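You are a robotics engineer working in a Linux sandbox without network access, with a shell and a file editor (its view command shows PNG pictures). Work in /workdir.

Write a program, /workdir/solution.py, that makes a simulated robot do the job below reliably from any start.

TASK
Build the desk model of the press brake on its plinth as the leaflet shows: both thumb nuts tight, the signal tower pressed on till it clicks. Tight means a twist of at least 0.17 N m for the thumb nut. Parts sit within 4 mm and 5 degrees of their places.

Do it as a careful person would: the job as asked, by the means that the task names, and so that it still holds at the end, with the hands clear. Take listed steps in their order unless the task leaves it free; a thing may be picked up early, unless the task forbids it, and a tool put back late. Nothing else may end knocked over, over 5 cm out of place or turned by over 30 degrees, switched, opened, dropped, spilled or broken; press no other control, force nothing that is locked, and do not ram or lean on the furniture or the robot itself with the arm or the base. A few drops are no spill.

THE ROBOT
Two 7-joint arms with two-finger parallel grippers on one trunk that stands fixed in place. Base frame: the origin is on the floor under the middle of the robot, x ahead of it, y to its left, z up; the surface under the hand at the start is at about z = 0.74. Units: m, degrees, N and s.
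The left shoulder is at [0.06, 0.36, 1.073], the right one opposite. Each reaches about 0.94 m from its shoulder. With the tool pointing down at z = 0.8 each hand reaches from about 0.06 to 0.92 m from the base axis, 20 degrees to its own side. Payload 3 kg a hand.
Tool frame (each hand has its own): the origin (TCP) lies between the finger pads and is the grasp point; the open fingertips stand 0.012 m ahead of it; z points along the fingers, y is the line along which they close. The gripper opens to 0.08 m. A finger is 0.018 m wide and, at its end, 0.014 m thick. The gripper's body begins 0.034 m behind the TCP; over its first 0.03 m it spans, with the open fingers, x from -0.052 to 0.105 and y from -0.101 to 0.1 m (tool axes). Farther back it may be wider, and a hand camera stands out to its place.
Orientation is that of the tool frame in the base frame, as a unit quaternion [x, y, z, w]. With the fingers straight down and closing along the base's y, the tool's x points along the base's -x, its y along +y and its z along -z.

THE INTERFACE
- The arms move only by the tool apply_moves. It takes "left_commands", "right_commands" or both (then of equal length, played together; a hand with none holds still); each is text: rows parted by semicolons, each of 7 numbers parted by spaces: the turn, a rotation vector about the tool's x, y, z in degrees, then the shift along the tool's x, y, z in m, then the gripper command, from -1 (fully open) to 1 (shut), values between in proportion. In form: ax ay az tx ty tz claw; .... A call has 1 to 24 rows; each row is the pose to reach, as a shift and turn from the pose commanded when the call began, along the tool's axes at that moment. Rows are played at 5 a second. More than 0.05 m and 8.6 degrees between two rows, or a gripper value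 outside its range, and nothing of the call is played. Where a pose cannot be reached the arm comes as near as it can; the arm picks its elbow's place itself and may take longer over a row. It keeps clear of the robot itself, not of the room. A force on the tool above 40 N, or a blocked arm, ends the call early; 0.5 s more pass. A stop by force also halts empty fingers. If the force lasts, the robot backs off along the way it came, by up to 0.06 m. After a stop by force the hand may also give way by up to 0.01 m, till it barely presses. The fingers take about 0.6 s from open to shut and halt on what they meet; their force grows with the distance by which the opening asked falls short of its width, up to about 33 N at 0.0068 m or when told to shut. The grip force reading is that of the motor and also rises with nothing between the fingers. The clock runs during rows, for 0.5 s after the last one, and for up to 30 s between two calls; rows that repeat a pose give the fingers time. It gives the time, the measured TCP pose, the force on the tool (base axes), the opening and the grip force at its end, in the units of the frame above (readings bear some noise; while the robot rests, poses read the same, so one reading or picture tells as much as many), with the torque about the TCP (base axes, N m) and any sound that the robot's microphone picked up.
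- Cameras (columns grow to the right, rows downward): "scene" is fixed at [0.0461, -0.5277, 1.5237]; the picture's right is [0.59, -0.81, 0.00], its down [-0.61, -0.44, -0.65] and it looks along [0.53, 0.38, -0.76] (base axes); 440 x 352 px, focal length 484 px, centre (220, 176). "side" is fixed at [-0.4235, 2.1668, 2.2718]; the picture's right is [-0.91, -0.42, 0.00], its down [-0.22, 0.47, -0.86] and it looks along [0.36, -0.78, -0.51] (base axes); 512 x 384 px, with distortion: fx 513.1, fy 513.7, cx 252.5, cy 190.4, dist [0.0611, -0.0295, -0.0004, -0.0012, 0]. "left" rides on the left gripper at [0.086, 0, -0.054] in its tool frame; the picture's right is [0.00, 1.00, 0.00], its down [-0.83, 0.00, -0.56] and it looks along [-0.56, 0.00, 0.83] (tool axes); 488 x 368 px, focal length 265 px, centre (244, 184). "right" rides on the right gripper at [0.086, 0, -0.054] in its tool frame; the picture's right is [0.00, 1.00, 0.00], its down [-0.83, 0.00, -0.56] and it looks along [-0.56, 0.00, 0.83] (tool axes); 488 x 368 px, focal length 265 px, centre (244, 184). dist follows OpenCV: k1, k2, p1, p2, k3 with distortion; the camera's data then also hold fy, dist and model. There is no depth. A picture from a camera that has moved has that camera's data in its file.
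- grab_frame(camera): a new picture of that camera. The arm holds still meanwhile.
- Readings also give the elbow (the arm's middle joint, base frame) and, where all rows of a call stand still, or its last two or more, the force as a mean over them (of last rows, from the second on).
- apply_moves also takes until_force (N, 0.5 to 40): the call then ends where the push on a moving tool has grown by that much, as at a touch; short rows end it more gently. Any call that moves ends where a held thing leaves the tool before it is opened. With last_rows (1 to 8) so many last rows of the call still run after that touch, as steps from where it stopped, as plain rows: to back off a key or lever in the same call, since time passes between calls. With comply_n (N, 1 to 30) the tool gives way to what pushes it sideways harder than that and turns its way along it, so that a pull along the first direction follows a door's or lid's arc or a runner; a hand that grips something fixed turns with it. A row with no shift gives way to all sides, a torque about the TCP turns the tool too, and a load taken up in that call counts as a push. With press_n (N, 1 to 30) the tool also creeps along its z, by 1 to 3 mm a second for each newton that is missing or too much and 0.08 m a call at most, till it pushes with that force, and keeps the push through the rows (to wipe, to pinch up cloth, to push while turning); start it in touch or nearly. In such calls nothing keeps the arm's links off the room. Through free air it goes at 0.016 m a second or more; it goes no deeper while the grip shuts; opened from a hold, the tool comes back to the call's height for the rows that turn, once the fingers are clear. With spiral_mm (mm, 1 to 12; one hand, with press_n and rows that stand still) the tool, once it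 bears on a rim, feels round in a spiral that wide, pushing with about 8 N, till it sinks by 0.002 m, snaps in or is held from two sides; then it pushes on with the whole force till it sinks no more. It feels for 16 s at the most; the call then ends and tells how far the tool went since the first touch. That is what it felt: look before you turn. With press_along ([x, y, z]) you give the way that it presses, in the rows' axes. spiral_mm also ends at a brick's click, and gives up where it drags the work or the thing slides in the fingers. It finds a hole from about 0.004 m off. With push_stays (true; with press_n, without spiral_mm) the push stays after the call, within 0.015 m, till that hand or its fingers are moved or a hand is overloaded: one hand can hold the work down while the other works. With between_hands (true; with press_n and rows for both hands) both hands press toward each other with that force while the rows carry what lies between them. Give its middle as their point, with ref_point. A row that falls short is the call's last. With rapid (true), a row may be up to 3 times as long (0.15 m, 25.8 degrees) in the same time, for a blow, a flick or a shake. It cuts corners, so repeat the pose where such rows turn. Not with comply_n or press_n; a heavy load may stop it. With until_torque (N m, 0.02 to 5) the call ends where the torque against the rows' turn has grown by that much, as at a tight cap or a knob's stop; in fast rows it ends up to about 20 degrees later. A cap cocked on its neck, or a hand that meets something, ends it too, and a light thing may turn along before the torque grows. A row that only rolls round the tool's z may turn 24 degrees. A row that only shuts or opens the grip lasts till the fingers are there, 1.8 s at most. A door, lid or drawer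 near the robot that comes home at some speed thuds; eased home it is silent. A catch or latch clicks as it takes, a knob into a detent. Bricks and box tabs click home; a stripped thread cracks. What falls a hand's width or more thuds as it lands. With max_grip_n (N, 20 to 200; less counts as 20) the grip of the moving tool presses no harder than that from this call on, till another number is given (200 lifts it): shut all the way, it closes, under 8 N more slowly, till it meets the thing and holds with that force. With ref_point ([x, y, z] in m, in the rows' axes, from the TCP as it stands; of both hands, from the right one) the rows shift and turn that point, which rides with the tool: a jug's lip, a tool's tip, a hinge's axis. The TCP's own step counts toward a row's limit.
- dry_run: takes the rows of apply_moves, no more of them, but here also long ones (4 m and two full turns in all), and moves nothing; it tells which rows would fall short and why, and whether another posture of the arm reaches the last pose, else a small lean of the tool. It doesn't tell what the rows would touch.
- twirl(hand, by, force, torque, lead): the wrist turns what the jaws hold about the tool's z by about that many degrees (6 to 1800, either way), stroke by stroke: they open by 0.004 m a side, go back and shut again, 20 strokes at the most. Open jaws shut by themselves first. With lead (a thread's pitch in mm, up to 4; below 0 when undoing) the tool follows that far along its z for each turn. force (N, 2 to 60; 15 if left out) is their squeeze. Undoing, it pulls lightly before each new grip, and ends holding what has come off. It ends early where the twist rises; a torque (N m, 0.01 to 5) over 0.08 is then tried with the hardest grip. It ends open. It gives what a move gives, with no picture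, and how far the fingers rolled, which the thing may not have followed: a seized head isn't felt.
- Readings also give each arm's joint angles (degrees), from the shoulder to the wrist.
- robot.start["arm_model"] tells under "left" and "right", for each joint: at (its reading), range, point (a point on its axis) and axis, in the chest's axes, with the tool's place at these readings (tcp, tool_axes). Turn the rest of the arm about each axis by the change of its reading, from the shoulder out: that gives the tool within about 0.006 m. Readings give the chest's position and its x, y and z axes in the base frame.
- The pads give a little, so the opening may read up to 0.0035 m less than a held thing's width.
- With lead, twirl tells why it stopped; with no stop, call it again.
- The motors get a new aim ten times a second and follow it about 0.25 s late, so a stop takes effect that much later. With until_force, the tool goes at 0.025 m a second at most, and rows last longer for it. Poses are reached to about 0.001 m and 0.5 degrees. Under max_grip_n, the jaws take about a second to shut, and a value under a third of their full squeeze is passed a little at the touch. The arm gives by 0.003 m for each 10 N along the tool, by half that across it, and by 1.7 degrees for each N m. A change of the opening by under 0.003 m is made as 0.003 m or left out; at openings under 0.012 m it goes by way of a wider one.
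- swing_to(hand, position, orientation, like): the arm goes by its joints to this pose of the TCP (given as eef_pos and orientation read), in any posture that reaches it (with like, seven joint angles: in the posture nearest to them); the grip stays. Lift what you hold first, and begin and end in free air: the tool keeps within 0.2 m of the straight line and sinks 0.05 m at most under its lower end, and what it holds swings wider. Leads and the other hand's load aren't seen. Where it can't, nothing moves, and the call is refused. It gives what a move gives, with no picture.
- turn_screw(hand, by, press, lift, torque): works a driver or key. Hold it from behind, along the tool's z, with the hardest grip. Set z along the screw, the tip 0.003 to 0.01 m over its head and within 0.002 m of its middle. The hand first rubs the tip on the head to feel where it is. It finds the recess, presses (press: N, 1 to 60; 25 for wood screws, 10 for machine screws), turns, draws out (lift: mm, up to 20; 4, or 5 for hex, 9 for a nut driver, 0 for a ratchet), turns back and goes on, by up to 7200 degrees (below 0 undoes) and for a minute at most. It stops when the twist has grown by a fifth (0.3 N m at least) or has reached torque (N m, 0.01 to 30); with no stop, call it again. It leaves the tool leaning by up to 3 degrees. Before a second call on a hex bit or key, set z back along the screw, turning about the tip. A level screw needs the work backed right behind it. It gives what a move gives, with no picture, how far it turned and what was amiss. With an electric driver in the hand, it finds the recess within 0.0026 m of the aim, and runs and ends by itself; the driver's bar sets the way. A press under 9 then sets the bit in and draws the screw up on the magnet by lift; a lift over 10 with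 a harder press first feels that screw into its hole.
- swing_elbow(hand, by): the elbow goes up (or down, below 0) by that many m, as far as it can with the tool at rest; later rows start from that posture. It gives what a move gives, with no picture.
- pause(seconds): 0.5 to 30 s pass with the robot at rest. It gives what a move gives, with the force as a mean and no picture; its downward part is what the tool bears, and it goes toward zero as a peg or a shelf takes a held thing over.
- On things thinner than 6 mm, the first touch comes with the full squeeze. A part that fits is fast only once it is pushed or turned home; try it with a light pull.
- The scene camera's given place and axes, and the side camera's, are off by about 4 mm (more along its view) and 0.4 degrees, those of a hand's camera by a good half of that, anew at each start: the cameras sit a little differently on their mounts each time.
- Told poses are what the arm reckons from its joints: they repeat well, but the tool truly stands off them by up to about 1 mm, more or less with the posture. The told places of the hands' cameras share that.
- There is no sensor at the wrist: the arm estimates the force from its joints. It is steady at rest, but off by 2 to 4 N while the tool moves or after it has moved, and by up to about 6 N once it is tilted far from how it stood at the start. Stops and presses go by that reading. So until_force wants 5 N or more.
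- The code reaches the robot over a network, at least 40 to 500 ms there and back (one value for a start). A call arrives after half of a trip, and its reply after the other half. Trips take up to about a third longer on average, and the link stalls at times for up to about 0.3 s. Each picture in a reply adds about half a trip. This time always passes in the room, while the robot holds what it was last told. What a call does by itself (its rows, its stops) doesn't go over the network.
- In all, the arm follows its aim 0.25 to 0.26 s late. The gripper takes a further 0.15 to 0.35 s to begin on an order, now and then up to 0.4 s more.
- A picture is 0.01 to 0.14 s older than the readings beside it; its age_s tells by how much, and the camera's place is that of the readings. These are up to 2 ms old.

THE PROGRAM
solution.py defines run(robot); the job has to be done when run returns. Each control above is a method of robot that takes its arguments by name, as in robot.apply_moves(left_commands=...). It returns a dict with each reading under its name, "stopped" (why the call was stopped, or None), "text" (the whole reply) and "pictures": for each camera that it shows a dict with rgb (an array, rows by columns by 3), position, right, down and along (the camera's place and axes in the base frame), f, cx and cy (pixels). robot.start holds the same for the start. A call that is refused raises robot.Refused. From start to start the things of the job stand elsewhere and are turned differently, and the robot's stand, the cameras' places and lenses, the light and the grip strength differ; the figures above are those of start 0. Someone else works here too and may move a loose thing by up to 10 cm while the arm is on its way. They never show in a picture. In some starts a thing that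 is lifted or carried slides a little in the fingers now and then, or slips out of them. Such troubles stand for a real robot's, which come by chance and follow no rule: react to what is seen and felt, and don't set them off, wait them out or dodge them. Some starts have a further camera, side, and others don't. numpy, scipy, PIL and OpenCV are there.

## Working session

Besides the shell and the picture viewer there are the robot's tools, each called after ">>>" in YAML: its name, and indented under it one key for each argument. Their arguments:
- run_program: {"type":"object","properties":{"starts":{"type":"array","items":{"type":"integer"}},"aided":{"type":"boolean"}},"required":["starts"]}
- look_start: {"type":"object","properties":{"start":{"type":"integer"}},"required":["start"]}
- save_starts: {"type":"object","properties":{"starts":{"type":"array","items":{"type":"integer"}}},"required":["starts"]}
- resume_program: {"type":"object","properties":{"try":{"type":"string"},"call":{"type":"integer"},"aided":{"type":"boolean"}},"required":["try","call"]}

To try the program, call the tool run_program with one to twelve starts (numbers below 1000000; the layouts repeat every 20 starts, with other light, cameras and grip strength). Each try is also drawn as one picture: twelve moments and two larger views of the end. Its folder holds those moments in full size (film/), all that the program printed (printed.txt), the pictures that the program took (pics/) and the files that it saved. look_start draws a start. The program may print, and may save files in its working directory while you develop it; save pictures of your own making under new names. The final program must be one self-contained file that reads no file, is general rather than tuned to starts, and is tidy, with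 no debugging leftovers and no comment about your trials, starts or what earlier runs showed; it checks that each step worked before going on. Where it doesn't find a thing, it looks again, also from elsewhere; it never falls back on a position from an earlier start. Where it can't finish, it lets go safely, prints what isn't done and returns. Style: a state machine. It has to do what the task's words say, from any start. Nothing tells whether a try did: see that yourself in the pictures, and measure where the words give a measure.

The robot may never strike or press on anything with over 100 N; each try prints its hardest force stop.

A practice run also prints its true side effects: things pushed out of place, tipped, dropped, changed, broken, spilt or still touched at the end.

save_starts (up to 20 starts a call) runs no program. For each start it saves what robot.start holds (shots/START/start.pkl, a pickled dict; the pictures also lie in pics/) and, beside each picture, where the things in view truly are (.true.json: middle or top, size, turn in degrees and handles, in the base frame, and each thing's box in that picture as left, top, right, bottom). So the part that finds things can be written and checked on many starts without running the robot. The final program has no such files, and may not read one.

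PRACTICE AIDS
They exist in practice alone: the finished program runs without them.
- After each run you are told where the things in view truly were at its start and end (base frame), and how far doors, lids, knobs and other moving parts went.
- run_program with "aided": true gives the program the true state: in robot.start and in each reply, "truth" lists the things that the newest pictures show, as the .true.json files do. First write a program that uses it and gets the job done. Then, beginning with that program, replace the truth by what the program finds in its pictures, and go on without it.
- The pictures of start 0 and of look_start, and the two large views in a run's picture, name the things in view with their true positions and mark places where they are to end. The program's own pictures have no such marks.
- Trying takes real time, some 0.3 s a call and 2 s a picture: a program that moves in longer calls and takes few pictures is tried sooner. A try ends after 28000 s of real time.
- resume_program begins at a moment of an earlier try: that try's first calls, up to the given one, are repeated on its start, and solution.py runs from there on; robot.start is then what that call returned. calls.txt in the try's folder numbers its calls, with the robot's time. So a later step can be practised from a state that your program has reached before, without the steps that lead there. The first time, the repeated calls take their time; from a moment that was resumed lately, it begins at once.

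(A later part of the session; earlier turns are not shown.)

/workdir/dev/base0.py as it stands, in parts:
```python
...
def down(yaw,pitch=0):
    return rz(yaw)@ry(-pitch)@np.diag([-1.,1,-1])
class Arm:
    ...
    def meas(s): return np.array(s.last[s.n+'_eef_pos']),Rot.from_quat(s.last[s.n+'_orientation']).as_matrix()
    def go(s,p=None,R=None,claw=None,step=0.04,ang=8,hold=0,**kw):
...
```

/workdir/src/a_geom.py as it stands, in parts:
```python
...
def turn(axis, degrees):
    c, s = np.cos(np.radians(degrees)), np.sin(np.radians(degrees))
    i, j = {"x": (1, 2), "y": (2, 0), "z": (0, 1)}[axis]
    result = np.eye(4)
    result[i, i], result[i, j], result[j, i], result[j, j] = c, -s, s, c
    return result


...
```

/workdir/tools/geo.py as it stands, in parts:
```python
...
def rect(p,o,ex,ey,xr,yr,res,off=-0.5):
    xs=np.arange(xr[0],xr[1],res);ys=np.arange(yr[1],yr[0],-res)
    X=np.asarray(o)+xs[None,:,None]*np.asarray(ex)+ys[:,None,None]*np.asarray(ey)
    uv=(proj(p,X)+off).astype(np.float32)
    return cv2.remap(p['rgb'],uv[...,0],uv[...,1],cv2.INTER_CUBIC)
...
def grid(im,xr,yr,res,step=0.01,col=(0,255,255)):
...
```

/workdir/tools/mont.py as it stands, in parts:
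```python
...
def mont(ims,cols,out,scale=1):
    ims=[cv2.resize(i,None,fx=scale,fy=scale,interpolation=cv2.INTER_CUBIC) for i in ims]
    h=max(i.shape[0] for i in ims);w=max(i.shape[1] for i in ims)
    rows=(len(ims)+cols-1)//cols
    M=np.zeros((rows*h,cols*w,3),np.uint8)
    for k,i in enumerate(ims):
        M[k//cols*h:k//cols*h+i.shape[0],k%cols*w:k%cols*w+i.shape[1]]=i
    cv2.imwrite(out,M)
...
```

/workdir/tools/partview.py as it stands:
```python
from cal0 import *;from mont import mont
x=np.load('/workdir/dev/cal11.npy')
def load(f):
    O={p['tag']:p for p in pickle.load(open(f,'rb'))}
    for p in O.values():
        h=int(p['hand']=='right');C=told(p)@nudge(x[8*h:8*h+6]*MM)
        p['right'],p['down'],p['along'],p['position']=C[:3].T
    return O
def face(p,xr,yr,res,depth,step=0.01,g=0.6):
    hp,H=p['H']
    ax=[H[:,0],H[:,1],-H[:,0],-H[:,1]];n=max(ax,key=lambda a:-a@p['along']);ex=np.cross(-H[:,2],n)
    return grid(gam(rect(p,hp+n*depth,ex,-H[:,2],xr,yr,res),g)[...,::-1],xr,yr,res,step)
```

View /workdir/view/a.png

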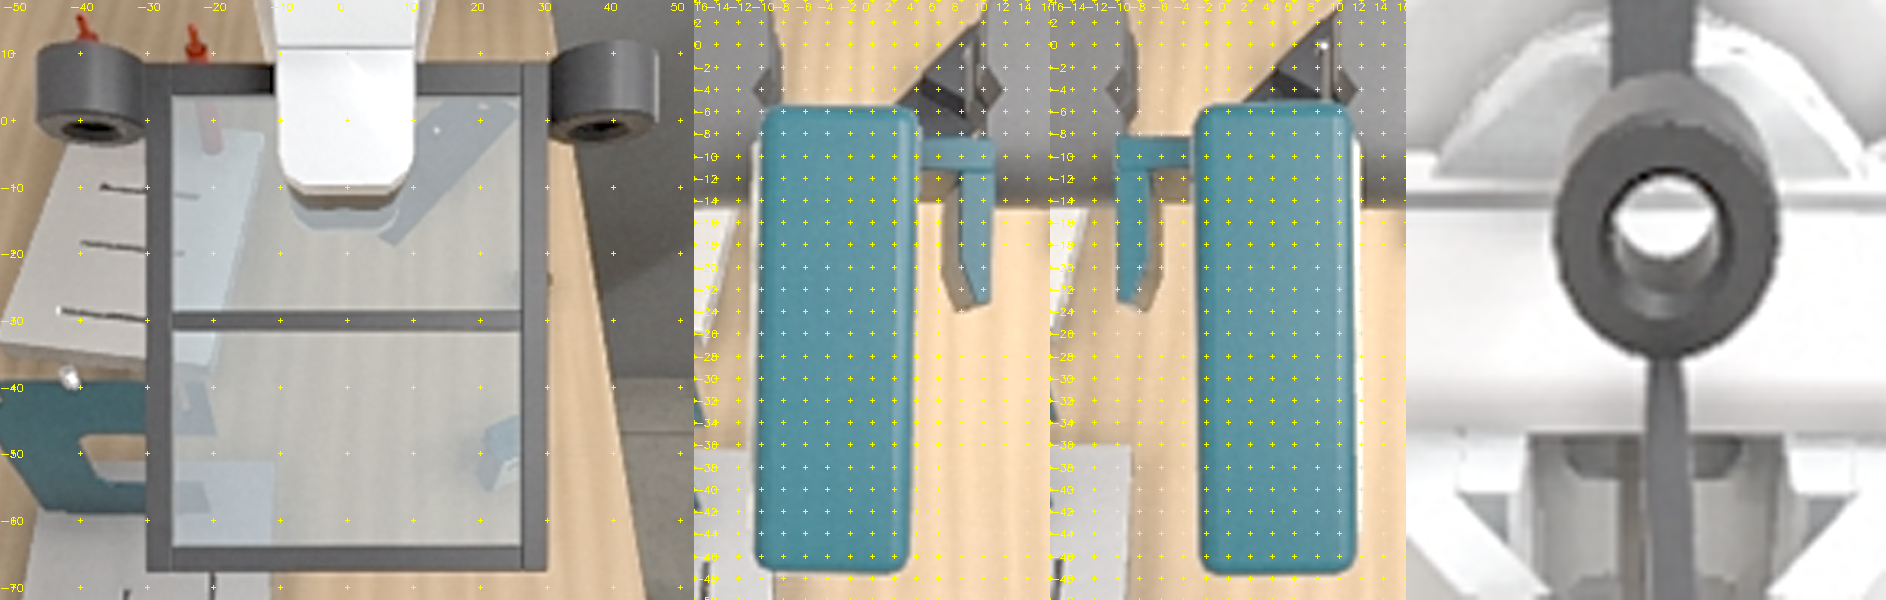

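>>> run_program:
  starts: [11,31,51,71]
  aided: true

```text
start 11: the program ran to its end; ended at 81 s after 53 calls; force stops 0; side effects: dm die is still touched; picture: runs/006_start11/film.png
truly, at the start (base frame, m): model plinth middle [0.597, 0.01, 0.749], turned -90.0 degrees; model bed middle [0.599, 0.301, 0.772], turned -116.0 degrees; model die middle [0.493, 0.063, 0.748], turned 91.0 degrees; model back gauge middle [0.548, 0.326, 0.774], turned -116.0 degrees; side frame middle [0.626, -0.186, 0.815], turned -97.0 degrees; side frame middle [0.619, -0.236, 0.815], turned -97.0 degrees; tie bar middle [0.644, 0.28, 0.762], turned -116.0 degrees; model ram middle [0.688, 0.258, 0.775], turned -116.0 degrees; drive housing middle [0.414, -0.101, 0.76], turned -154.0 degrees; drive housing middle [0.711, -0.052, 0.76], turned 66.0 degrees; top cover middle [0.442, -0.326, 0.754], turned -128.0 degrees; fence post middle [0.585, -0.32, 0.796], turned -97.0 degrees; fence post middle [0.649, -0.329, 0.796], turned -97.0 degrees; fence panel middle [0.622, -0.283, 0.781], turned -97.0 degrees; thumb nut middle [0.422, 0.019, 0.747], turned 77.0 degrees; thumb nut middle [0.387, -0.22, 0.747], turned 117.0 degrees
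truly, at the end (base frame, m): model plinth middle [0.597, 0.01, 0.749], turned -90.0 degrees; model bed middle [0.599, 0.301, 0.772], turned -116.0 degrees; model die middle [0.499, 0.074, 1.076], turned 90.0 degrees; model back gauge middle [0.548, 0.326, 0.774], turned -116.0 degrees; side frame middle [0.626, -0.186, 0.815], turned -97.0 degrees; side frame middle [0.619, -0.236, 0.815], turned -97.0 degrees; tie bar middle [0.644, 0.28, 0.762], turned -116.0 degrees; model ram middle [0.688, 0.258, 0.775], turned -116.0 degrees; drive housing middle [0.414, -0.101, 0.76], turned -154.0 degrees; drive housing middle [0.711, -0.052, 0.76], turned 66.0 degrees; top cover middle [0.442, -0.326, 0.754], turned -128.0 degrees; fence post middle [0.585, -0.32, 0.796], turned -97.0 degrees; fence post middle [0.649, -0.329, 0.796], turned -97.0 degrees; fence panel middle [0.622, -0.283, 0.781], turned -97.0 degrees; thumb nut middle [0.422, 0.019, 0.747], turned 77.0 degrees; thumb nut middle [0.387, -0.22, 0.747], turned 117.0 degrees
[0. 0. 0.] 1 0 t 0.9 err [ 0.1 -0.2  0. ] [0. 0. 0.] [0.1, 0.0, 0.0]
[  80. -100.  -40.] 4 0 t 2.4 err [-0.1 -1.1 -0.2] [0.1 0.1 0. ] [-1.2, 0.2, 0.9]
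[0. 0. 0.] 1 0 t 3.4 err [-0.1 -0.2  0.1] [0. 0. 0.] [-0.9, -0.2, 0.7]
[0. 0. 0.] 1 0 t 4.4 err [-0.1 -0.2  0.1] [0. 0. 0.] [-0.9, -0.3, 0.7]
[0. 0. 0.] 5 0 t 6.1 err [-0.2 -0.2  0.1] [0. 0. 0.] [-0.9, -0.3, 0.7]
[  0.   0. -30.] 3 3 t 8.1 err [-0.3 -0.1  0.1] [0. 0. 0.] [-2.6, -0.7, 1.8]
[0. 0. 0.] 1 0 t 9.1 err [-0.2 -0.1  0.1] [0. 0. 0.] [-2.5, -0.7, 1.8]
[0.5 0.  0. ] 1 0 t 10.1 err [ 0.1 -0.7  0.2] [0. 0. 0.] [-2.7, -0.7, 1.4]
[0.5 0.  0. ] 1 0 t 11.0 err [0.4 0.3 0.2] [0. 0. 0.] [-2.5, -1.4, 1.2]
[0.5 0.  0. ] 1 0 t 12.0 err [ 0.6 -0.4  0. ] [0. 0. 0.] [-2.9, -0.7, 0.9]
[0. 0. 0.] 3 0 t 13.4 err [ 0.6 -0.3  0. ] [0. 0. 0.] [-2.9, -0.7, 0.9]
[ 0.  -0.5  0. ] 1 0 t 14.3 err [0.6 0.2 0. ] [0. 0. 0.] [-2.8, -0.7, 0.9]
[ 0.  -0.5  0. ] 1 0 t 15.3 err [-0.1 -0.3  0. ] [0. 0. 0.] [-2.2, 0.1, 0.2]
[ 0.  -0.5  0. ] 1 4 t 17.1 err [-0.1  0.3  0. ] [0. 0. 0.] [-2.3, 0.2, 0.2]
[ 0.  0. -2.] 1 0 t 18.0 err [ 0.8 -0.3 -0.1] [0. 0. 0.] [-2.6, -0.4, 1.0]
[ 0.  0. -2.] 1 0 t 19.0 err [ 0.8  0.1 -0.3] [0. 0. 0.] [-2.1, 0.1, 1.3]
[ 0.  0. -2.] 1 0 t 20.0 err [ 0.6 -0.1 -0.1] [0. 0. 0.] [-1.7, -0.1, 1.7]
[ 0.  0. -2.] 1 0 t 20.9 err [ 0.7 -0.3 -0.1] [0. 0. 0.] [-1.6, 0.4, 2.1]
[ 0.  0. -2.] 1 0 t 21.9 err [ 0.8 -0.2  0. ] [0. 0. 0.] [-1.9, -0.3, 2.5]
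[  0.   0. -10.] 5 0 t 23.7 err [ 0.6 -0.1  0.2] [0. 0. 0.] [-1.4, -0.7, 2.3]
[ 0.  0. 10.] 5 0 t 25.5 err [0.5 0.1 0.5] [0. 0. 0.] [-1.4, -0.9, -0.3]
[-50. 100.  50.] 4 4 t 27.8 err [ 0.1  0.  -0.4] [0. 0. 0.] [-1.3, -2.3, 0.5]
[0. 0. 0.] 1 0 t 28.8 err [ 0.2  0.  -0.4] [0. 0. 0.] [-1.3, -2.3, 0.5]
{'name': 'model die', 'centre': [0.493, 0.063, 0.748], 'size': [0.1, 0.014, 0.016], 'yaw': 91.0, 'tilt': 0, 'foot_top_z': [0.74, 0.756]}
{'name': 'model die', 'centre': [0.493, 0.063, 0.748], 'size': [0.1, 0.014, 0.016], 'yaw': 91.0, 'tilt': 0, 'foot_top_z': [0.74, 0.756]}

start 31: the program ran to its end; ended at 72 s after 53 calls; force stops 0; side effects: dm die is still touched; picture: runs/006_start31/film.png
truly, at the start (base frame, m): model plinth middle [0.597, 0.01, 0.749], turned -90.0 degrees; model bed middle [0.599, 0.301, 0.772], turned -116.0 degrees; model die middle [0.493, 0.062, 0.748], turned 91.0 degrees; model back gauge middle [0.548, 0.326, 0.774], turned -116.0 degrees; side frame middle [0.626, -0.187, 0.815], turned -97.0 degrees; side frame middle [0.619, -0.236, 0.815], turned -97.0 degrees; tie bar middle [0.644, 0.28, 0.762], turned -116.0 degrees; model ram middle [0.689, 0.258, 0.775], turned -116.0 degrees; drive housing middle [0.414, -0.101, 0.76], turned -154.0 degrees; drive housing middle [0.711, -0.052, 0.76], turned 66.0 degrees; top cover middle [0.442, -0.327, 0.754], turned -128.0 degrees; fence post middle [0.585, -0.321, 0.796], turned -97.0 degrees; fence post middle [0.648, -0.329, 0.796], turned -97.0 degrees; fence panel middle [0.622, -0.283, 0.781], turned -97.0 degrees; thumb nut middle [0.422, 0.018, 0.747], turned 77.0 degrees; thumb nut middle [0.386, -0.22, 0.747], turned 117.0 degrees
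truly, at the end (base frame, m): model plinth middle [0.597, 0.01, 0.749], turned -90.0 degrees; model bed middle [0.599, 0.301, 0.772], turned -116.0 degrees; model die middle [0.499, 0.074, 1.076], turned 90.0 degrees; model back gauge middle [0.548, 0.326, 0.774], turned -116.0 degrees; side frame middle [0.626, -0.187, 0.815], turned -97.0 degrees; side frame middle [0.619, -0.236, 0.815], turned -97.0 degrees; tie bar middle [0.644, 0.28, 0.762], turned -116.0 degrees; model ram middle [0.689, 0.258, 0.775], turned -116.0 degrees; drive housing middle [0.414, -0.101, 0.76], turned -154.0 degrees; drive housing middle [0.711, -0.052, 0.76], turned 66.0 degrees; top cover middle [0.442, -0.327, 0.754], turned -128.0 degrees; fence post middle [0.585, -0.321, 0.796], turned -97.0 degrees; fence post middle [0.648, -0.329, 0.796], turned -97.0 degrees; fence panel middle [0.622, -0.283, 0.781], turned -97.0 degrees; thumb nut middle [0.422, 0.018, 0.747], turned 77.0 degrees; thumb nut middle [0.386, -0.22, 0.747], turned 117.0 degrees
[0. 0. 0.] 1 0 t 1.3 err [0. 0. 0.] [ 0.  -0.1  0. ] [0.0, -0.1, 0.0]
[  80. -100.  -40.] 4 0 t 2.7 err [-0.4 -0.5  0.7] [0.2 0.  0. ] [-0.1, 3.4, -0.3]
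[0. 0. 0.] 1 0 t 3.5 err [-0.4 -0.1 -0.3] [ 0.  -0.1  0. ] [0.3, 3.4, -0.2]
[0. 0. 0.] 1 0 t 4.5 err [-0.4 -0.1 -0.2] [ 0.  -0.1  0. ] [0.2, 3.3, -0.2]
[0. 0. 0.] 5 0 t 6.1 err [-0.4 -0.1 -0.2] [ 0.  -0.1  0. ] [0.2, 3.3, -0.2]
[  0.   0. -30.] 3 3 t 7.9 err [-0.7 -0.4  0.4] [ 0.  -0.1  0. ] [0.6, 1.2, 0.6]
[0. 0. 0.] 1 0 t 8.7 err [-0.7 -0.4  0.4] [ 0.  -0.1  0. ] [0.6, 1.3, 0.6]
[0.5 0.  0. ] 1 0 t 9.6 err [0.  0.2 0.5] [ 0.  -0.1  0. ] [0.2, 1.0, 0.3]
[0.5 0.  0. ] 1 0 t 10.4 err [-0.5  0.2  0.5] [ 0.  -0.1  0. ] [0.1, 1.1, 0.4]
[0.5 0.  0. ] 1 0 t 11.2 err [ 0.3 -0.5  0.6] [ 0.  -0.1  0. ] [0.6, 1.2, -0.1]
[0. 0. 0.] 3 0 t 12.4 err [ 0.4 -0.5  0.6] [ 0.  -0.1  0. ] [0.7, 1.2, -0.2]
[ 0.  -0.5  0. ] 1 0 t 13.2 err [0.4 0.1 0.6] [ 0.  -0.1  0. ] [0.6, 1.1, -0.2]
[ 0.  -0.5  0. ] 1 0 t 14.0 err [-0.2 -0.8  0.2] [ 0.  -0.1  0. ] [0.4, 1.1, -0.2]
[ 0.  -0.5  0. ] 1 4 t 15.6 err [-0.2 -0.2  0.3] [ 0.  -0.1  0. ] [0.5, 0.9, -0.2]
[ 0.  0. -2.] 1 0 t 16.4 err [-0.1  0.   0.1] [ 0.  -0.1  0. ] [0.6, 1.2, 0.0]
[ 0.  0. -2.] 1 0 t 17.3 err [-0.1 -0.2  0.1] [ 0.  -0.1  0. ] [0.9, 2.4, 0.4]
[ 0.  0. -2.] 1 0 t 18.1 err [-0.2 -0.2  0.1] [ 0.  -0.1  0. ] [0.2, 2.8, -0.1]
[ 0.  0. -2.] 1 0 t 18.9 err [-0.1  0.   0.1] [ 0.  -0.1  0. ] [-0.2, 2.4, 0.3]
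[ 0.  0. -2.] 1 0 t 19.7 err [-0.1 -0.1 -0.1] [ 0.  -0.1  0. ] [-1.0, 2.2, 0.6]
[  0.   0. -10.] 5 0 t 21.3 err [-0.4  0.   0.2] [ 0.  -0.1  0. ] [-0.8, 1.5, -1.7]
[ 0.  0. 10.] 5 0 t 23.1 err [-0.1  0.   0.2] [ 0.  -0.1  0. ] [-1.1, 3.2, -2.4]
[-50. 100.  50.] 4 4 t 25.3 err [-0.5  0.1  0.4] [ 0.  -0.1  0. ] [-0.6, 2.3, -1.4]
[0. 0. 0.] 1 0 t 26.1 err [-0.5  0.1  0.4] [ 0.  -0.1  0. ] [-0.6, 2.2, -1.3]
{'name': 'model die', 'centre': [0.493, 0.062, 0.748], 'size': [0.1, 0.014, 0.016], 'yaw': 91.0, 'tilt': 0, 'foot_top_z': [0.74, 0.756]}
{'name': 'model die', 'centre': [0.493, 0.062, 0.748], 'size': [0.1, 0.014, 0.016], 'yaw': 91.0, 'tilt': 0, 'foot_top_z': [0.74, 0.756]}

start 51: the program ran to its end; ended at 85 s after 53 calls; force stops 0; side effects: dm die is still touched; picture: runs/006_start51/film.png
truly, at the start (base frame, m): model plinth middle [0.597, 0.01, 0.749], turned -90.0 degrees; model bed middle [0.599, 0.301, 0.772], turned -116.0 degrees; model die middle [0.493, 0.063, 0.748], turned 91.0 degrees; model back gauge middle [0.548, 0.326, 0.774], turned -116.0 degrees; side frame middle [0.626, -0.186, 0.815], turned -97.0 degrees; side frame middle [0.619, -0.236, 0.815], turned -97.0 degrees; tie bar middle [0.644, 0.28, 0.762], turned -116.0 degrees; model ram middle [0.688, 0.258, 0.775], turned -116.0 degrees; drive housing middle [0.414, -0.101, 0.76], turned -154.0 degrees; drive housing middle [0.711, -0.052, 0.76], turned 66.0 degrees; top cover middle [0.442, -0.326, 0.754], turned -128.0 degrees; fence post middle [0.585, -0.32, 0.796], turned -97.0 degrees; fence post middle [0.649, -0.329, 0.796], turned -97.0 degrees; fence panel middle [0.622, -0.283, 0.781], turned -97.0 degrees; thumb nut middle [0.422, 0.019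, 0.747], turned 77.0 degrees; thumb nut middle [0.387, -0.22, 0.747], turned 117.0 degrees
truly, at the end (base frame, m): model plinth middle [0.597, 0.01, 0.749], turned -90.0 degrees; model bed middle [0.599, 0.301, 0.772], turned -116.0 degrees; model die middle [0.5, 0.074, 1.078], turned 90.0 degrees; model back gauge middle [0.548, 0.326, 0.774], turned -116.0 degrees; side frame middle [0.626, -0.186, 0.815], turned -97.0 degrees; side frame middle [0.619, -0.236, 0.815], turned -97.0 degrees; tie bar middle [0.644, 0.28, 0.762], turned -116.0 degrees; model ram middle [0.688, 0.258, 0.775], turned -116.0 degrees; drive housing middle [0.414, -0.101, 0.76], turned -154.0 degrees; drive housing middle [0.711, -0.052, 0.76], turned 66.0 degrees; top cover middle [0.442, -0.326, 0.754], turned -128.0 degrees; fence post middle [0.585, -0.32, 0.796], turned -97.0 degrees; fence post middle [0.649, -0.329, 0.796], turned -97.0 degrees; fence panel middle [0.622, -0.283, 0.781], turned -97.0 degrees; thumb nut middle [0.422, 0.019, 0.747], turned 77.0 degrees; thumb nut middle [0.387, -0.22, 0.747], turned 117.0 degrees
[0. 0. 0.] 1 0 t 0.9 err [0.  0.1 0. ] [0.  0.  0.1] [0.0, 0.1, 0.0]
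[  80. -100.  -40.] 4 0 t 2.5 err [0.5 0.7 1. ] [0.1 0.  0.1] [-0.2, -0.2, 1.1]
[0. 0. 0.] 1 0 t 3.6 err [ 0.2  0.4 -0.1] [ 0.  -0.1  0.1] [-0.2, -0.2, 0.6]
[0. 0. 0.] 1 0 t 4.6 err [ 0.2  0.5 -0.1] [ 0.  -0.1  0.1] [-0.3, -0.3, 0.6]
[0. 0. 0.] 5 0 t 6.4 err [ 0.2  0.5 -0.1] [ 0.  -0.1  0.1] [-0.4, -0.2, 0.6]
[  0.   0. -30.] 3 3 t 8.5 err [0.3 0.2 0.3] [ 0.  -0.1  0.1] [-0.5, 0.4, -0.1]
[0. 0. 0.] 1 0 t 9.5 err [0.3 0.2 0.3] [ 0.  -0.1  0.1] [-0.5, 0.5, -0.2]
[0.5 0.  0. ] 1 0 t 10.5 err [-0.2  0.2  0.3] [ 0.  -0.1  0.1] [-0.5, 0.4, -0.2]
[0.5 0.  0. ] 1 0 t 11.6 err [ 0.1 -0.3  0.6] [0. 0. 0.] [-0.9, 0.7, -0.2]
[0.5 0.  0. ] 1 0 t 12.6 err [0.2 0.4 0.3] [ 0.  -0.1  0.1] [-0.6, 0.3, -0.2]
[0. 0. 0.] 3 0 t 14.0 err [0.1 0.4 0.4] [ 0.  -0.1  0.1] [-0.6, 0.3, -0.1]
[ 0.  -0.5  0. ] 1 0 t 15.1 err [0.1 0.9 0.4] [ 0.  -0.1  0.1] [-0.6, 0.4, -0.2]
[ 0.  -0.5  0. ] 1 0 t 16.1 err [ 0.2 -0.4  0.4] [ 0.  -0.1  0. ] [-0.6, 0.3, -0.3]
[ 0.  -0.5  0. ] 1 4 t 17.9 err [0.2 0.2 0.5] [ 0.  -0.1  0.1] [-0.7, 0.5, -0.3]
[ 0.  0. -2.] 1 0 t 19.0 err [0.  0.4 0.5] [0.  0.  0.1] [-0.5, 0.1, 0.0]
[ 0.  0. -2.] 1 0 t 20.0 err [0.2 0.4 0.3] [0.  0.  0.1] [-0.4, -0.2, -0.1]
[ 0.  0. -2.] 1 0 t 21.0 err [0.1 0.3 0. ] [0.  0.  0.1] [-0.3, -0.7, 0.1]
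[ 0.  0. -2.] 1 0 t 22.1 err [ 0.2  0.4 -0.1] [ 0.  -0.1  0.1] [0.0, -0.8, 0.6]
[ 0.  0. -2.] 1 0 t 23.1 err [ 0.4  0.4 -0.2] [0.  0.  0.1] [0.2, -0.8, 0.6]
[  0.   0. -10.] 5 0 t 24.9 err [ 0.   0.4 -0.1] [0. 0. 0.] [0.0, -0.4, 0.2]
[ 0.  0. 10.] 5 0 t 26.8 err [0.4 0.5 0.1] [ 0.  -0.1  0.1] [0.0, 0.1, -0.6]
[-50. 100.  50.] 4 4 t 29.2 err [-0.3  0.3 -0.4] [ 0.  -0.1  0.1] [-0.2, -0.4, -0.4]
[0. 0. 0.] 1 0 t 30.2 err [-0.3  0.3 -0.5] [0.  0.  0.1] [-0.3, -0.5, -0.4]
{'name': 'model die', 'centre': [0.493, 0.063, 0.748], 'size': [0.1, 0.014, 0.016], 'yaw': 91.0, 'tilt': 0, 'foot_top_z': [0.74, 0.756]}
{'name': 'model die', 'centre': [0.493, 0.063, 0.748], 'size': [0.1, 0.014, 0.016], 'yaw': 91.0, 'tilt': 0, 'foot_top_z': [0.74, 0.756]}

start 71: the program ran to its end; ended at 80 s after 53 calls; force stops 0; side effects: dm die is still touched; picture: runs/006_start71/film.png
truly, at the start (base frame, m): model plinth middle [0.597, 0.01, 0.749], turned -90.0 degrees; model bed middle [0.599, 0.301, 0.772], turned -116.0 degrees; model die middle [0.493, 0.063, 0.748], turned 91.0 degrees; model back gauge middle [0.548, 0.326, 0.774], turned -116.0 degrees; side frame middle [0.626, -0.186, 0.815], turned -97.0 degrees; side frame middle [0.619, -0.236, 0.815], turned -97.0 degrees; tie bar middle [0.644, 0.28, 0.762], turned -116.0 degrees; model ram middle [0.688, 0.258, 0.775], turned -116.0 degrees; drive housing middle [0.414, -0.101, 0.76], turned -154.0 degrees; drive housing middle [0.711, -0.052, 0.76], turned 66.0 degrees; top cover middle [0.442, -0.326, 0.754], turned -128.0 degrees; fence post middle [0.585, -0.32, 0.796], turned -97.0 degrees; fence post middle [0.649, -0.329, 0.796], turned -97.0 degrees; fence panel middle [0.622, -0.283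, 0.781], turned -97.0 degrees; thumb nut middle [0.422, 0.019, 0.747], turned 77.0 degrees; thumb nut middle [0.387, -0.22, 0.747], turned 117.0 degrees
truly, at the end (base frame, m): model plinth middle [0.597, 0.01, 0.749], turned -90.0 degrees; model bed middle [0.599, 0.301, 0.772], turned -116.0 degrees; model die middle [0.5, 0.075, 1.077], turned 91.0 degrees; model back gauge middle [0.548, 0.326, 0.774], turned -116.0 degrees; side frame middle [0.626, -0.186, 0.815], turned -97.0 degrees; side frame middle [0.619, -0.236, 0.815], turned -97.0 degrees; tie bar middle [0.644, 0.28, 0.762], turned -116.0 degrees; model ram middle [0.688, 0.258, 0.775], turned -116.0 degrees; drive housing middle [0.414, -0.101, 0.76], turned -154.0 degrees; drive housing middle [0.711, -0.052, 0.76], turned 66.0 degrees; top cover middle [0.442, -0.326, 0.754], turned -128.0 degrees; fence post middle [0.585, -0.32, 0.796], turned -97.0 degrees; fence post middle [0.649, -0.329, 0.796], turned -97.0 degrees; fence panel middle [0.622, -0.283, 0.781], turned -97.0 degrees; thumb nut middle [0.422, 0.019, 0.747], turned 77.0 degrees; thumb nut middle [0.387, -0.22, 0.747], turned 117.0 degrees
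[0. 0. 0.] 1 0 t 0.8 err [ 0.1 -0.2 -0.1] [0. 0. 0.] [-0.7, -0.3, -0.1]
[  80. -100.  -40.] 4 0 t 2.4 err [-0.3  0.  -0.5] [0.1 0.2 0.1] [-1.9, -0.9, 1.4]
[0. 0. 0.] 1 0 t 3.4 err [-0.1  0.  -0.3] [0. 0. 0.] [-0.9, -0.8, 0.1]
[0. 0. 0.] 1 0 t 4.3 err [-0.1  0.  -0.3] [0. 0. 0.] [-0.9, -0.8, 0.3]
[0. 0. 0.] 5 0 t 6.1 err [-0.1  0.  -0.4] [0. 0. 0.] [-0.8, -0.9, 0.2]
[  0.   0. -30.] 3 3 t 8.0 err [ 0.2 -0.3  0.2] [0. 0. 0.] [-0.4, -0.6, 0.1]
[0. 0. 0.] 1 0 t 9.0 err [ 0.2 -0.3  0.2] [0. 0. 0.] [-0.3, -0.7, 0.0]
[0.5 0.  0. ] 1 0 t 9.9 err [-0.3 -0.3  0.2] [0. 0. 0.] [-0.3, -0.6, 0.0]
[0.5 0.  0. ] 1 0 t 10.8 err [0.4 0.  0.1] [0.  0.1 0. ] [-1.9, -0.6, 0.1]
[0.5 0.  0. ] 1 0 t 11.8 err [ 0.  -0.1  0.3] [0. 0. 0.] [-1.9, -0.7, 0.0]
[0. 0. 0.] 3 0 t 13.2 err [ 0.1 -0.1  0.2] [0. 0. 0.] [-1.8, -0.6, 0.1]
[ 0.  -0.5  0. ] 1 0 t 14.1 err [0.  0.4 0.2] [0. 0. 0.] [-1.8, -0.6, 0.0]
[ 0.  -0.5  0. ] 1 0 t 15.1 err [ 0.  -0.4  0.1] [0. 0. 0.] [-1.8, -0.3, 0.8]
[ 0.  -0.5  0. ] 1 4 t 16.9 err [0.  0.2 0.2] [0. 0. 0.] [-1.8, -0.3, 0.7]
[ 0.  0. -2.] 1 0 t 17.9 err [ 0.3  0.1 -0.1] [0. 0. 0.] [-0.9, -0.8, 0.8]
[ 0.  0. -2.] 1 0 t 18.8 err [ 0.2  0.  -0.3] [0. 0. 0.] [-0.4, -1.4, 0.0]
[ 0.  0. -2.] 1 0 t 19.8 err [0.4 0.  0. ] [0. 0. 0.] [1.1, -0.3, -0.4]
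[ 0.  0. -2.] 1 0 t 20.8 err [0.2 0.  0.1] [0. 0. 0.] [0.1, -0.9, 0.1]
[ 0.  0. -2.] 1 0 t 21.7 err [ 0.2 -0.2 -0.2] [0. 0. 0.] [-0.9, -0.6, 0.1]
[  0.   0. -10.] 5 0 t 23.5 err [ 0.4 -0.3 -0.3] [0. 0. 0.] [-1.2, -0.5, 0.1]
[ 0.  0. 10.] 5 0 t 25.2 err [0.2 0.  0.1] [0. 0. 0.] [-0.3, 0.3, -1.0]
[-50. 100.  50.] 4 4 t 27.6 err [-0.1 -0.2 -0.3] [0. 0. 0.] [-1.0, -0.5, 0.5]
[0. 0. 0.] 1 0 t 28.5 err [-0.1 -0.3 -0.4] [0. 0. 0.] [-1.1, -0.6, 0.5]
{'name': 'model die', 'centre': [0.493, 0.063, 0.748], 'size': [0.1, 0.014, 0.016], 'yaw': 91.0, 'tilt': 0, 'foot_top_z': [0.74, 0.756]}
{'name': 'model die', 'centre': [0.493, 0.063, 0.748], 'size': [0.1, 0.014, 0.016], 'yaw': 91.0, 'tilt': 0, 'foot_top_z': [0.74, 0.756]}
```

```bash
cd /workdir; ls -l --time-style=full-iso runs
```

```text
total 32
drwxr-xr-x 4 agent agent 4096 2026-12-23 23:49:28.523899867 +0000 002_start0
drwxr-xr-x 4 agent agent 4096 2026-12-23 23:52:52.871908486 +0000 003_start11
drwxr-xr-x 4 agent agent 4096 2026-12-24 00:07:51.527946390 +0000 004_start11
drwxr-xr-x 4 agent agent 4096 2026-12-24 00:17:07.779969852 +0000 005_start11
drwxr-xr-x 4 agent agent 4096 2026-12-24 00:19:55.919976943 +0000 006_start11
drwxr-xr-x 4 agent agent 4096 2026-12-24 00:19:46.391976542 +0000 006_start31
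drwxr-xr-x 4 agent agent 4096 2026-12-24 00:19:55.667976933 +0000 006_start51
drwxr-xr-x 4 agent agent 4096 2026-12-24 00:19:47.991976609 +0000 006_start71
```

```bash
cd /workdir/tools; python3 - <<'E'
from partview import *
O=load('../runs/006_start11/parts.pkl')
ims=[face(O['2_-90_a'],(-.012,.012),(-.02,.006),.00005,.05,.002)[:500],face(O['2_0_a'],(-.058,.058),(-.06,.04),.0002,.007)[:500]]
ims.append(cv2.resize(gam(O['2_-90_u']['rgb'][0:250,194:294,::-1],.5),(200,500),interpolation=cv2.INTER_CUBIC))
ims.append(cv2.resize(gam(O['own0_2']['rgb'][118:368,134:354,::-1],.8),(440,500),interpolation=cv2.INTER_CUBIC))
a=np.hstack(ims)
O=load('../runs/004_start11/parts.pkl');O5=load('../runs/005_start11/parts.pkl')
def top(p,c,yaw,z,xr,yr,res):
    R=turn('z',yaw);return grid(gam(rect(p,[*c,z],R[:3,0],R[:3,1],xr,yr,res))[...,::-1],xr,yr,res,.02)[:500]
b=np.hstack([top(O['own_3'],(.599,.301),-116,.758,(-.11,.11),(-.09,.125),.00042),top(O5['own_13'],(.622,-.283),-97,.758,(-.14,.075),(-.1,.115),.00042),face(O['own_10']|{'H':(O['own_10']['tcp'],O['own_10']['R']@turn('y',90)[:3,:3])},(-.04,.04),(-.03,.08),.0002,-.014)[:500]])
mont([a,b],1,'../view/a.png')
E
```

```text
(no output)
```

View /workdir/view/a.png

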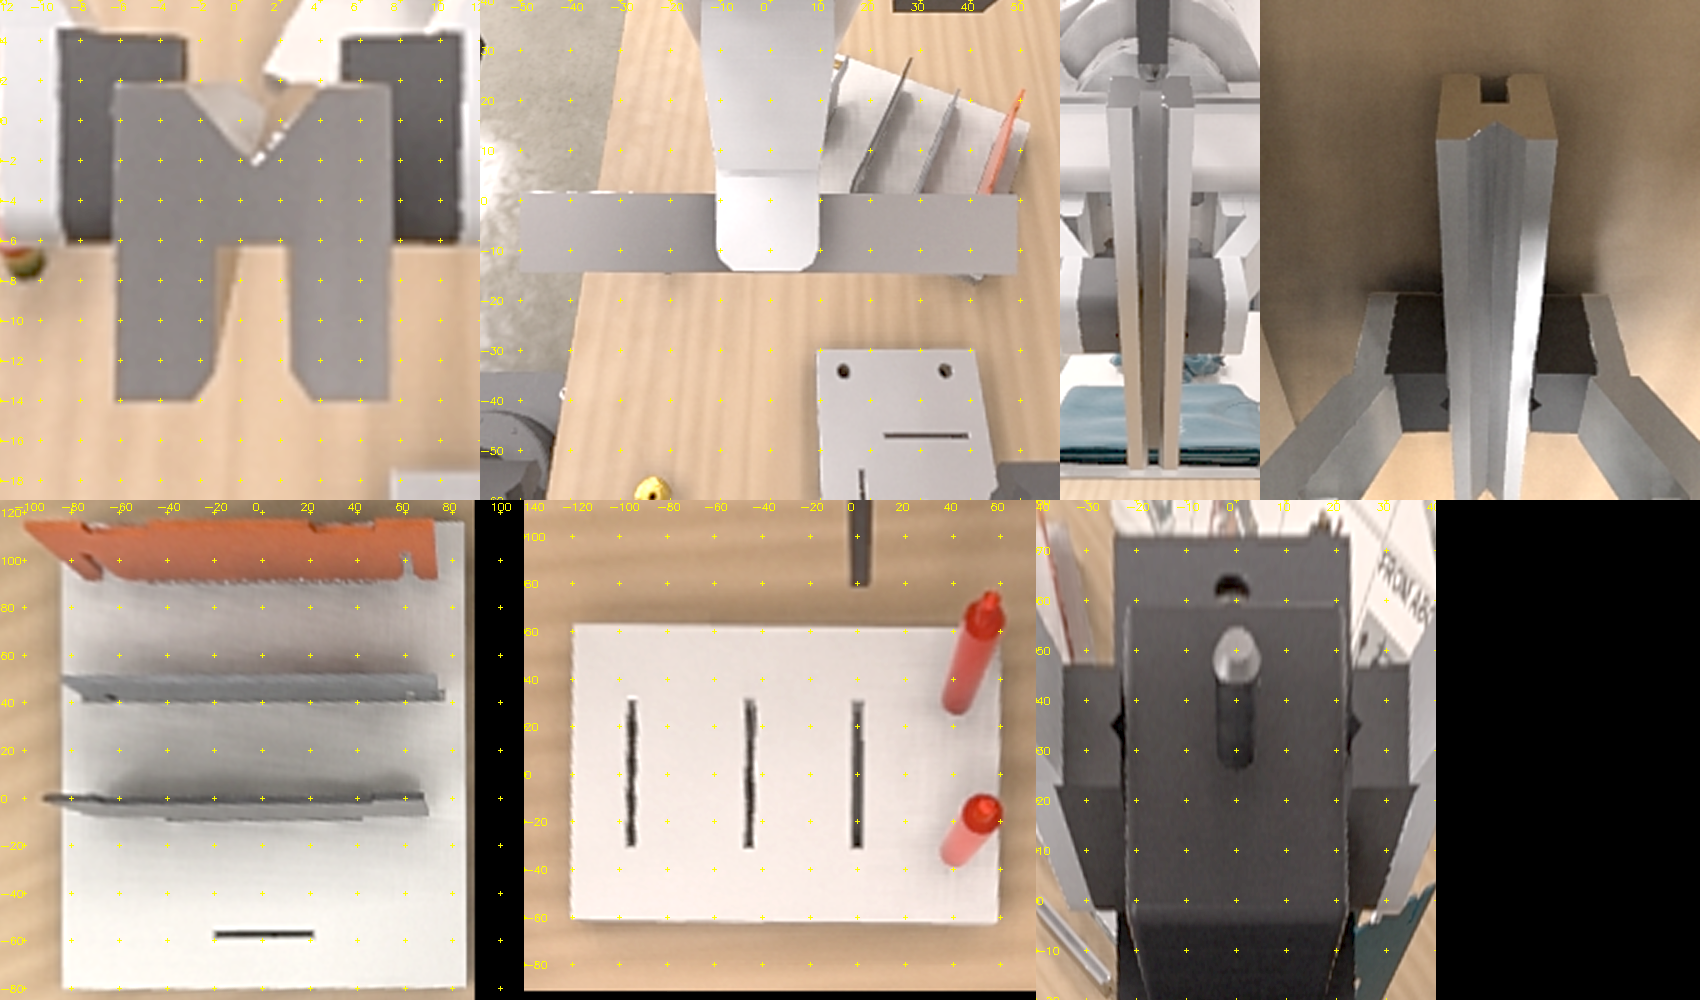

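```bash
cd /workdir;cat dev/base0.py > solution.py; cat >> solution.py <<'E'
def extra(r): return [l[:70] for l in r['text'].split('\n') if not l.startswith(('left','right','chest','clock','stops so'))]
def run(robot):
    L=Arm(robot,'left');Rr=Arm(robot,'right')
    A=L;A.go([0.685,0.02,0.98],down(0),claw=0.);A.go([0.68,0.02,0.758],down(0),until_force=15)
    for k in range(16):
        r=robot.apply_moves(left_commands='0 0 0 -0.002 0 0 0;0 0 0 -0.004 0 0 0'.replace('-',''));A.last=r;print(r['left_eef_pos'],r['left_force'],r['left_moment'],extra(r))
    r=A.go(A.meas()[0]+[-0.02,0,0],down(0),step=0.004);print(r['left_eef_pos'],r['left_force'],extra(r))
    A.go(A.meas()[0]+[0.01,0,0.005]);A.go(A.meas()[0]+[0,0,0.25])
E
cd tools; python3 - <<'E'
from partview import *
O=load('../runs/005_start11/parts.pkl');O4=load('../runs/004_start11/parts.pkl')
ims=[face(O['2_0_u'],(-.07,.12),(-.02,.11),.0002,0),face(O4['10_90_a'],(-.11,.11),(-.02,.09),.00022,0.012)]
mont(ims,2,'../view/a.png')
E
```

```text
(no output)
```

>>> run_program:
  starts: [11]

```text
start 11: the program ran to its end; ended at 36 s after 21 calls; force stops 0; side effects: none; picture: runs/007_start11/film.png
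truly, at the start (base frame, m): model plinth middle [0.597, 0.01, 0.749], turned -90.0 degrees; model bed middle [0.599, 0.301, 0.772], turned -116.0 degrees; model die middle [0.493, 0.063, 0.748], turned 91.0 degrees; model back gauge middle [0.548, 0.326, 0.774], turned -116.0 degrees; side frame middle [0.626, -0.186, 0.815], turned -97.0 degrees; side frame middle [0.619, -0.236, 0.815], turned -97.0 degrees; tie bar middle [0.644, 0.28, 0.762], turned -116.0 degrees; model ram middle [0.688, 0.258, 0.775], turned -116.0 degrees; drive housing middle [0.414, -0.101, 0.76], turned -154.0 degrees; drive housing middle [0.711, -0.052, 0.76], turned 66.0 degrees; top cover middle [0.442, -0.326, 0.754], turned -128.0 degrees; fence post middle [0.585, -0.32, 0.796], turned -97.0 degrees; fence post middle [0.649, -0.329, 0.796], turned -97.0 degrees; fence panel middle [0.622, -0.283, 0.781], turned -97.0 degrees; thumb nut middle [0.422, 0.019, 0.747], turned 77.0 degrees; thumb nut middle [0.387, -0.22, 0.747], turned 117.0 degrees
truly, at the end (base frame, m): model plinth middle [0.531, 0.01, 0.749], turned -90.0 degrees; model bed middle [0.599, 0.301, 0.772], turned -116.0 degrees; model die middle [0.464, 0.063, 0.748], turned 90.0 degrees; model back gauge middle [0.548, 0.326, 0.774], turned -116.0 degrees; side frame middle [0.626, -0.186, 0.815], turned -97.0 degrees; side frame middle [0.619, -0.236, 0.815], turned -97.0 degrees; tie bar middle [0.644, 0.28, 0.762], turned -116.0 degrees; model ram middle [0.688, 0.258, 0.775], turned -116.0 degrees; drive housing middle [0.414, -0.101, 0.76], turned -154.0 degrees; drive housing middle [0.711, -0.052, 0.76], turned 66.0 degrees; top cover middle [0.442, -0.326, 0.754], turned -128.0 degrees; fence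 post middle [0.585, -0.32, 0.796], turned -97.0 degrees; fence post middle [0.649, -0.329, 0.796], turned -97.0 degrees; fence panel middle [0.622, -0.283, 0.781], turned -97.0 degrees; thumb nut middle [0.422, 0.019, 0.747], turned 77.0 degrees; thumb nut middle [0.387, -0.22, 0.747], turned 117.0 degrees
[0.6764, 0.0204, 0.7581] [0.2, -1.6, 0.8] [0.2, 0.08, 0.03] []
[0.673, 0.02, 0.7582] [0.0, -1.8, 0.5] [0.18, 0.0, 0.11] []
[0.6689, 0.0202, 0.7585] [-0.1, -1.1, 0.3] [0.09, 0.03, -0.01] []
[0.6659, 0.0206, 0.7584] [3.6, -1.5, 0.2] [0.14, 0.01, 0.05] []
[0.6638, 0.0208, 0.7592] [6.7, -1.4, 1.0] [0.05, 0.0, 0.05] []
[0.6597, 0.0213, 0.76] [6.7, -1.5, 2.5] [0.09, 0.09, 0.12] []
[0.6562, 0.0211, 0.7601] [5.2, -0.7, 4.4] [-0.02, 0.52, -0.02] []
[0.6526, 0.0211, 0.7606] [8.9, -0.4, 4.1] [-0.1, 0.2, 0.0] []
[0.6491, 0.0209, 0.7609] [8.9, 1.2, 5.7] [-0.04, 0.19, 0.04] []
[0.6444, 0.021, 0.7608] [9.4, 0.4, 4.9] [-0.05, 0.35, 0.1] []
[0.6411, 0.0212, 0.7608] [10.1, 0.5, 4.3] [-0.08, 0.3, 0.14] []
[0.6363, 0.0211, 0.7607] [8.0, 0.4, 3.0] [-0.03, 0.09, 0.09] []
[0.6328, 0.0212, 0.7611] [9.1, -0.7, 3.8] [0.12, 0.17, 0.07] []
[0.6285, 0.0214, 0.7606] [8.3, -0.3, 3.3] [0.14, 0.13, 0.05] []
[0.6251, 0.0213, 0.7609] [8.7, -0.8, 4.5] [0.18, 0.15, 0.15] []
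[0.6204, 0.0214, 0.7607] [7.7, -0.4, 2.7] [0.17, 0.15, 0.12] []
[0.6002, 0.0214, 0.7607] [9.2, -1.2, 3.7] []
short [0.6102 0.0214 0.7657] [0.6067 0.0209 0.7626] ["left joints allow a turn about the tool's z of: [270.0, -120.0]"]
```

View /workdir/view/a.png

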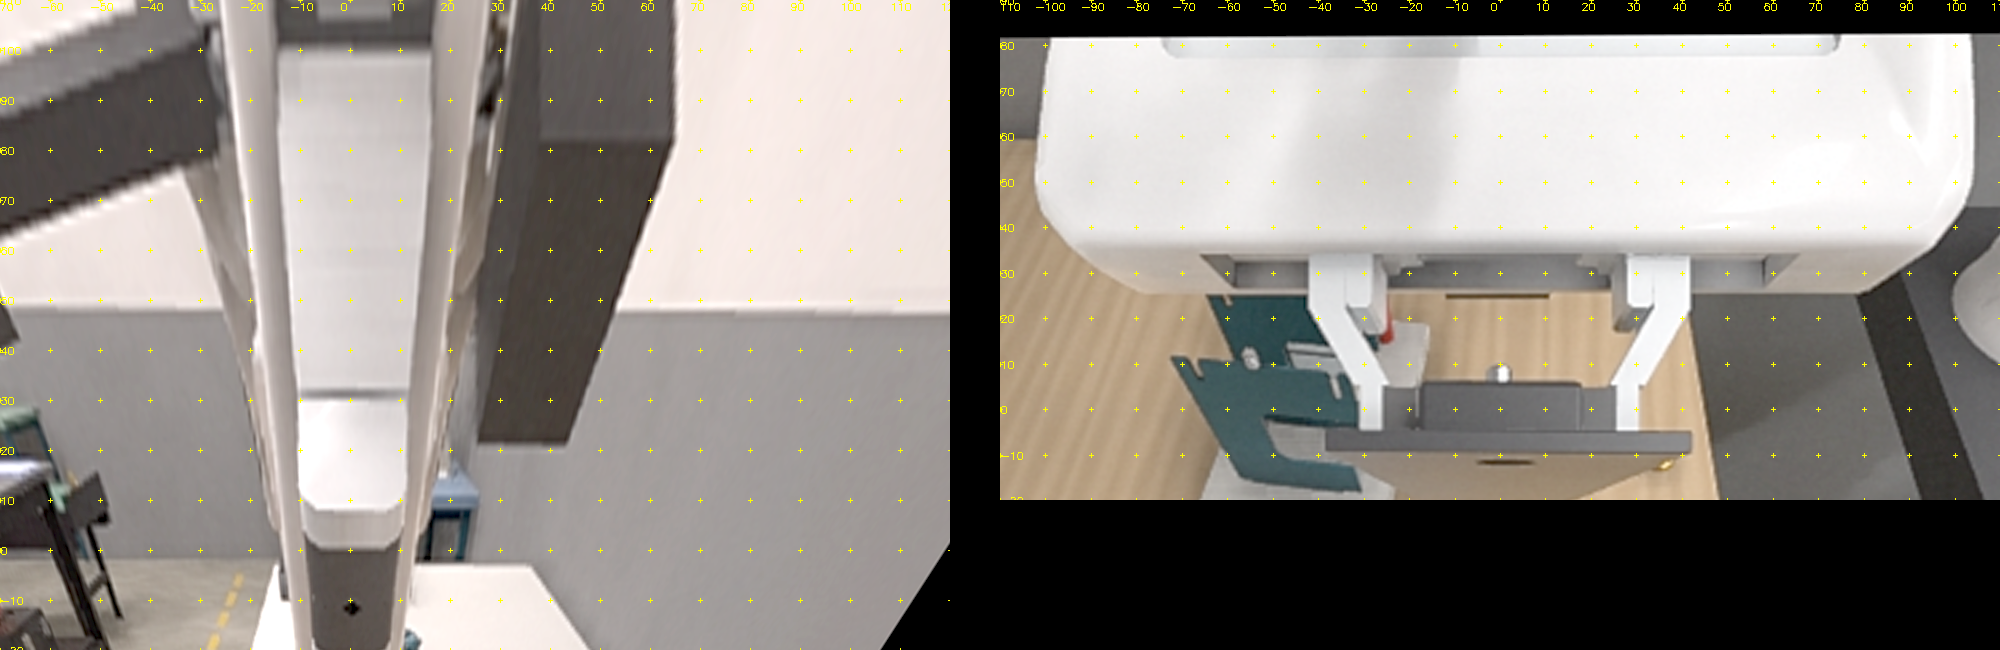

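```bash
cd /workdir;cat dev/base0.py > solution.py; cat >> solution.py <<'E'
import builtins
LOG=open('log.txt','w')
def print(*a): builtins.print(*a,file=LOG,flush=True)
def wrap(a,c=0,per=360): return (a-c+per/2)%per-per/2+c
def extra(r): return [l[:200] for l in r['text'].split('\n') if not l.startswith(('left','right','chest','clock','stops so'))]
def run(robot):
    L=Arm(robot,'left');Rr=Arm(robot,'right')
    T0=T=robot.start['truth']
    def ix(n,k=0): return [i for i,t in enumerate(T) if t['name']==n][k]
    seq=[('model back gauge',0,L,0,.3,.008),('model bed',0,L,0,.3,.014),('side frame',0,Rr,90,.3,.022),('side frame',1,Rr,90,.3,.022),('tie bar',0,L,0,.3,.002),('model ram',0,L,0,.3,.004),('top cover',0,Rr,0,-.6,.012),('model die',0,None,0,0,.002),('thumb nut',0,None,0,-.2,-.003),('drive housing',0,None,90,-.3,.004)]
    for n,k,A,dy,op,depth in seq:
        try: i=ix(n,k)
        except IndexError: continue
        t=T[i]
        if A is None:
            A=L if t['centre'][1]>0 else Rr
            if t['centre'][0]>T0[0]['centre'][0]-0.09: continue
        B=Rr if A is L else L;sg=1 if A is L else -1
        if abs(B.meas()[0][1])<0.32: B.go([0.45,-0.33*sg,1.1],down(0))
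        def geo(t):
            return wrap(t['yaw']+dy,10*sg,180),np.array([*t['centre'][:2],t['foot_top_z'][1]-depth])
        def near(T,c): return min([u for u in T if u['name']==n],key=lambda u:np.linalg.norm(np.array(c)-u['centre']),default=None)
        def rep(tag):
            nonlocal T,t
            r=A.last;p,R=A.meas()
            for u in r['truth']:
                d=min([np.linalg.norm(np.array(u['centre'])-v['centre']) for v in T if v['name']==u['name']],default=0)
                if d>0.01 and (u['name']!=n or tag[0]=='a'): print('   MOVED',tag,u['name'],round(d,3))
            T=r['truth'];t=near(T,p if tag[0]!='a' else t['centre']) or t
            if tag[0]!='a':print('  ',tag,r['clock'],np.round(1000*R.T@(t['centre']-p)),t['tilt'],r[A.n+'_opening'],r[A.n+'_grip_force'],extra(r))
        print(n);yaw,g=geo(t)
        for h in (1.0,g[2]+.12,g[2]+.07,g[2]+.03):
            A.go([g[0],g[1],h],down(yaw),claw=op);rep('a%.2f'%(h-g[2]));yaw,g=geo(t)
        A.go(g+[0,0,.03],down(yaw));A.go(g,down(yaw),step=0.01);rep('a0');A.go(claw=1,hold=3);rep('grip')
        A.go(g+[0,0,.03],down(yaw),step=0.005);rep('up30');A.go([g[0],g[1],1.05],down(yaw));rep('up')
        A.go([0.55,0.02*sg,1.05],down(yaw+30));rep('carry');A.go(hold=10);rep('wait')
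        A.go([g[0],g[1],1.05],down(yaw));rep('back');A.go(g+[0,0,.03],down(yaw),until_force=None if 0 else 30) if 0 else A.go(g+[0,0,.03],down(yaw));rep('down')
        A.go(g,down(yaw),step=0.005,until_force=10);rep('in')
        A.go(claw=op,hold=3);A.go([g[0],g[1],1.0],down(yaw));T=A.last['truth']
    pl=T[0];A=L;Rr.go([0.45,-0.33,1.1],down(0));yaw=wrap(pl['yaw']+90,0,180)
    if pl['centre'][0]<0.72:
        g=np.array([*pl['centre'][:2],0.77]);A.go(g+[0,0,.25],down(yaw),claw=-.8);A.go(g+[0,0,.01],down(yaw));A.go(g-[0,0,.005],down(yaw),step=.003,until_force=8)
        v=int(pl['centre'][0]*1000)%4;F=[10,18,10,18][v];st=[.001,.001,.003,.003][v]
        for k in range(3):
            r=A.go(A.meas()[0]+[-.012,0,0],down(yaw+3*(k+1)),step=st,press_n=F);print('DRAG',F,st,r['left_eef_pos'],r['left_force'],r['truth'][0]['centre'],r['truth'][0]['yaw'],pl['centre'],pl['yaw'],extra(r))
        A.go(A.meas()[0]+[0,0,.2])
E
```

```text
(no output)
```

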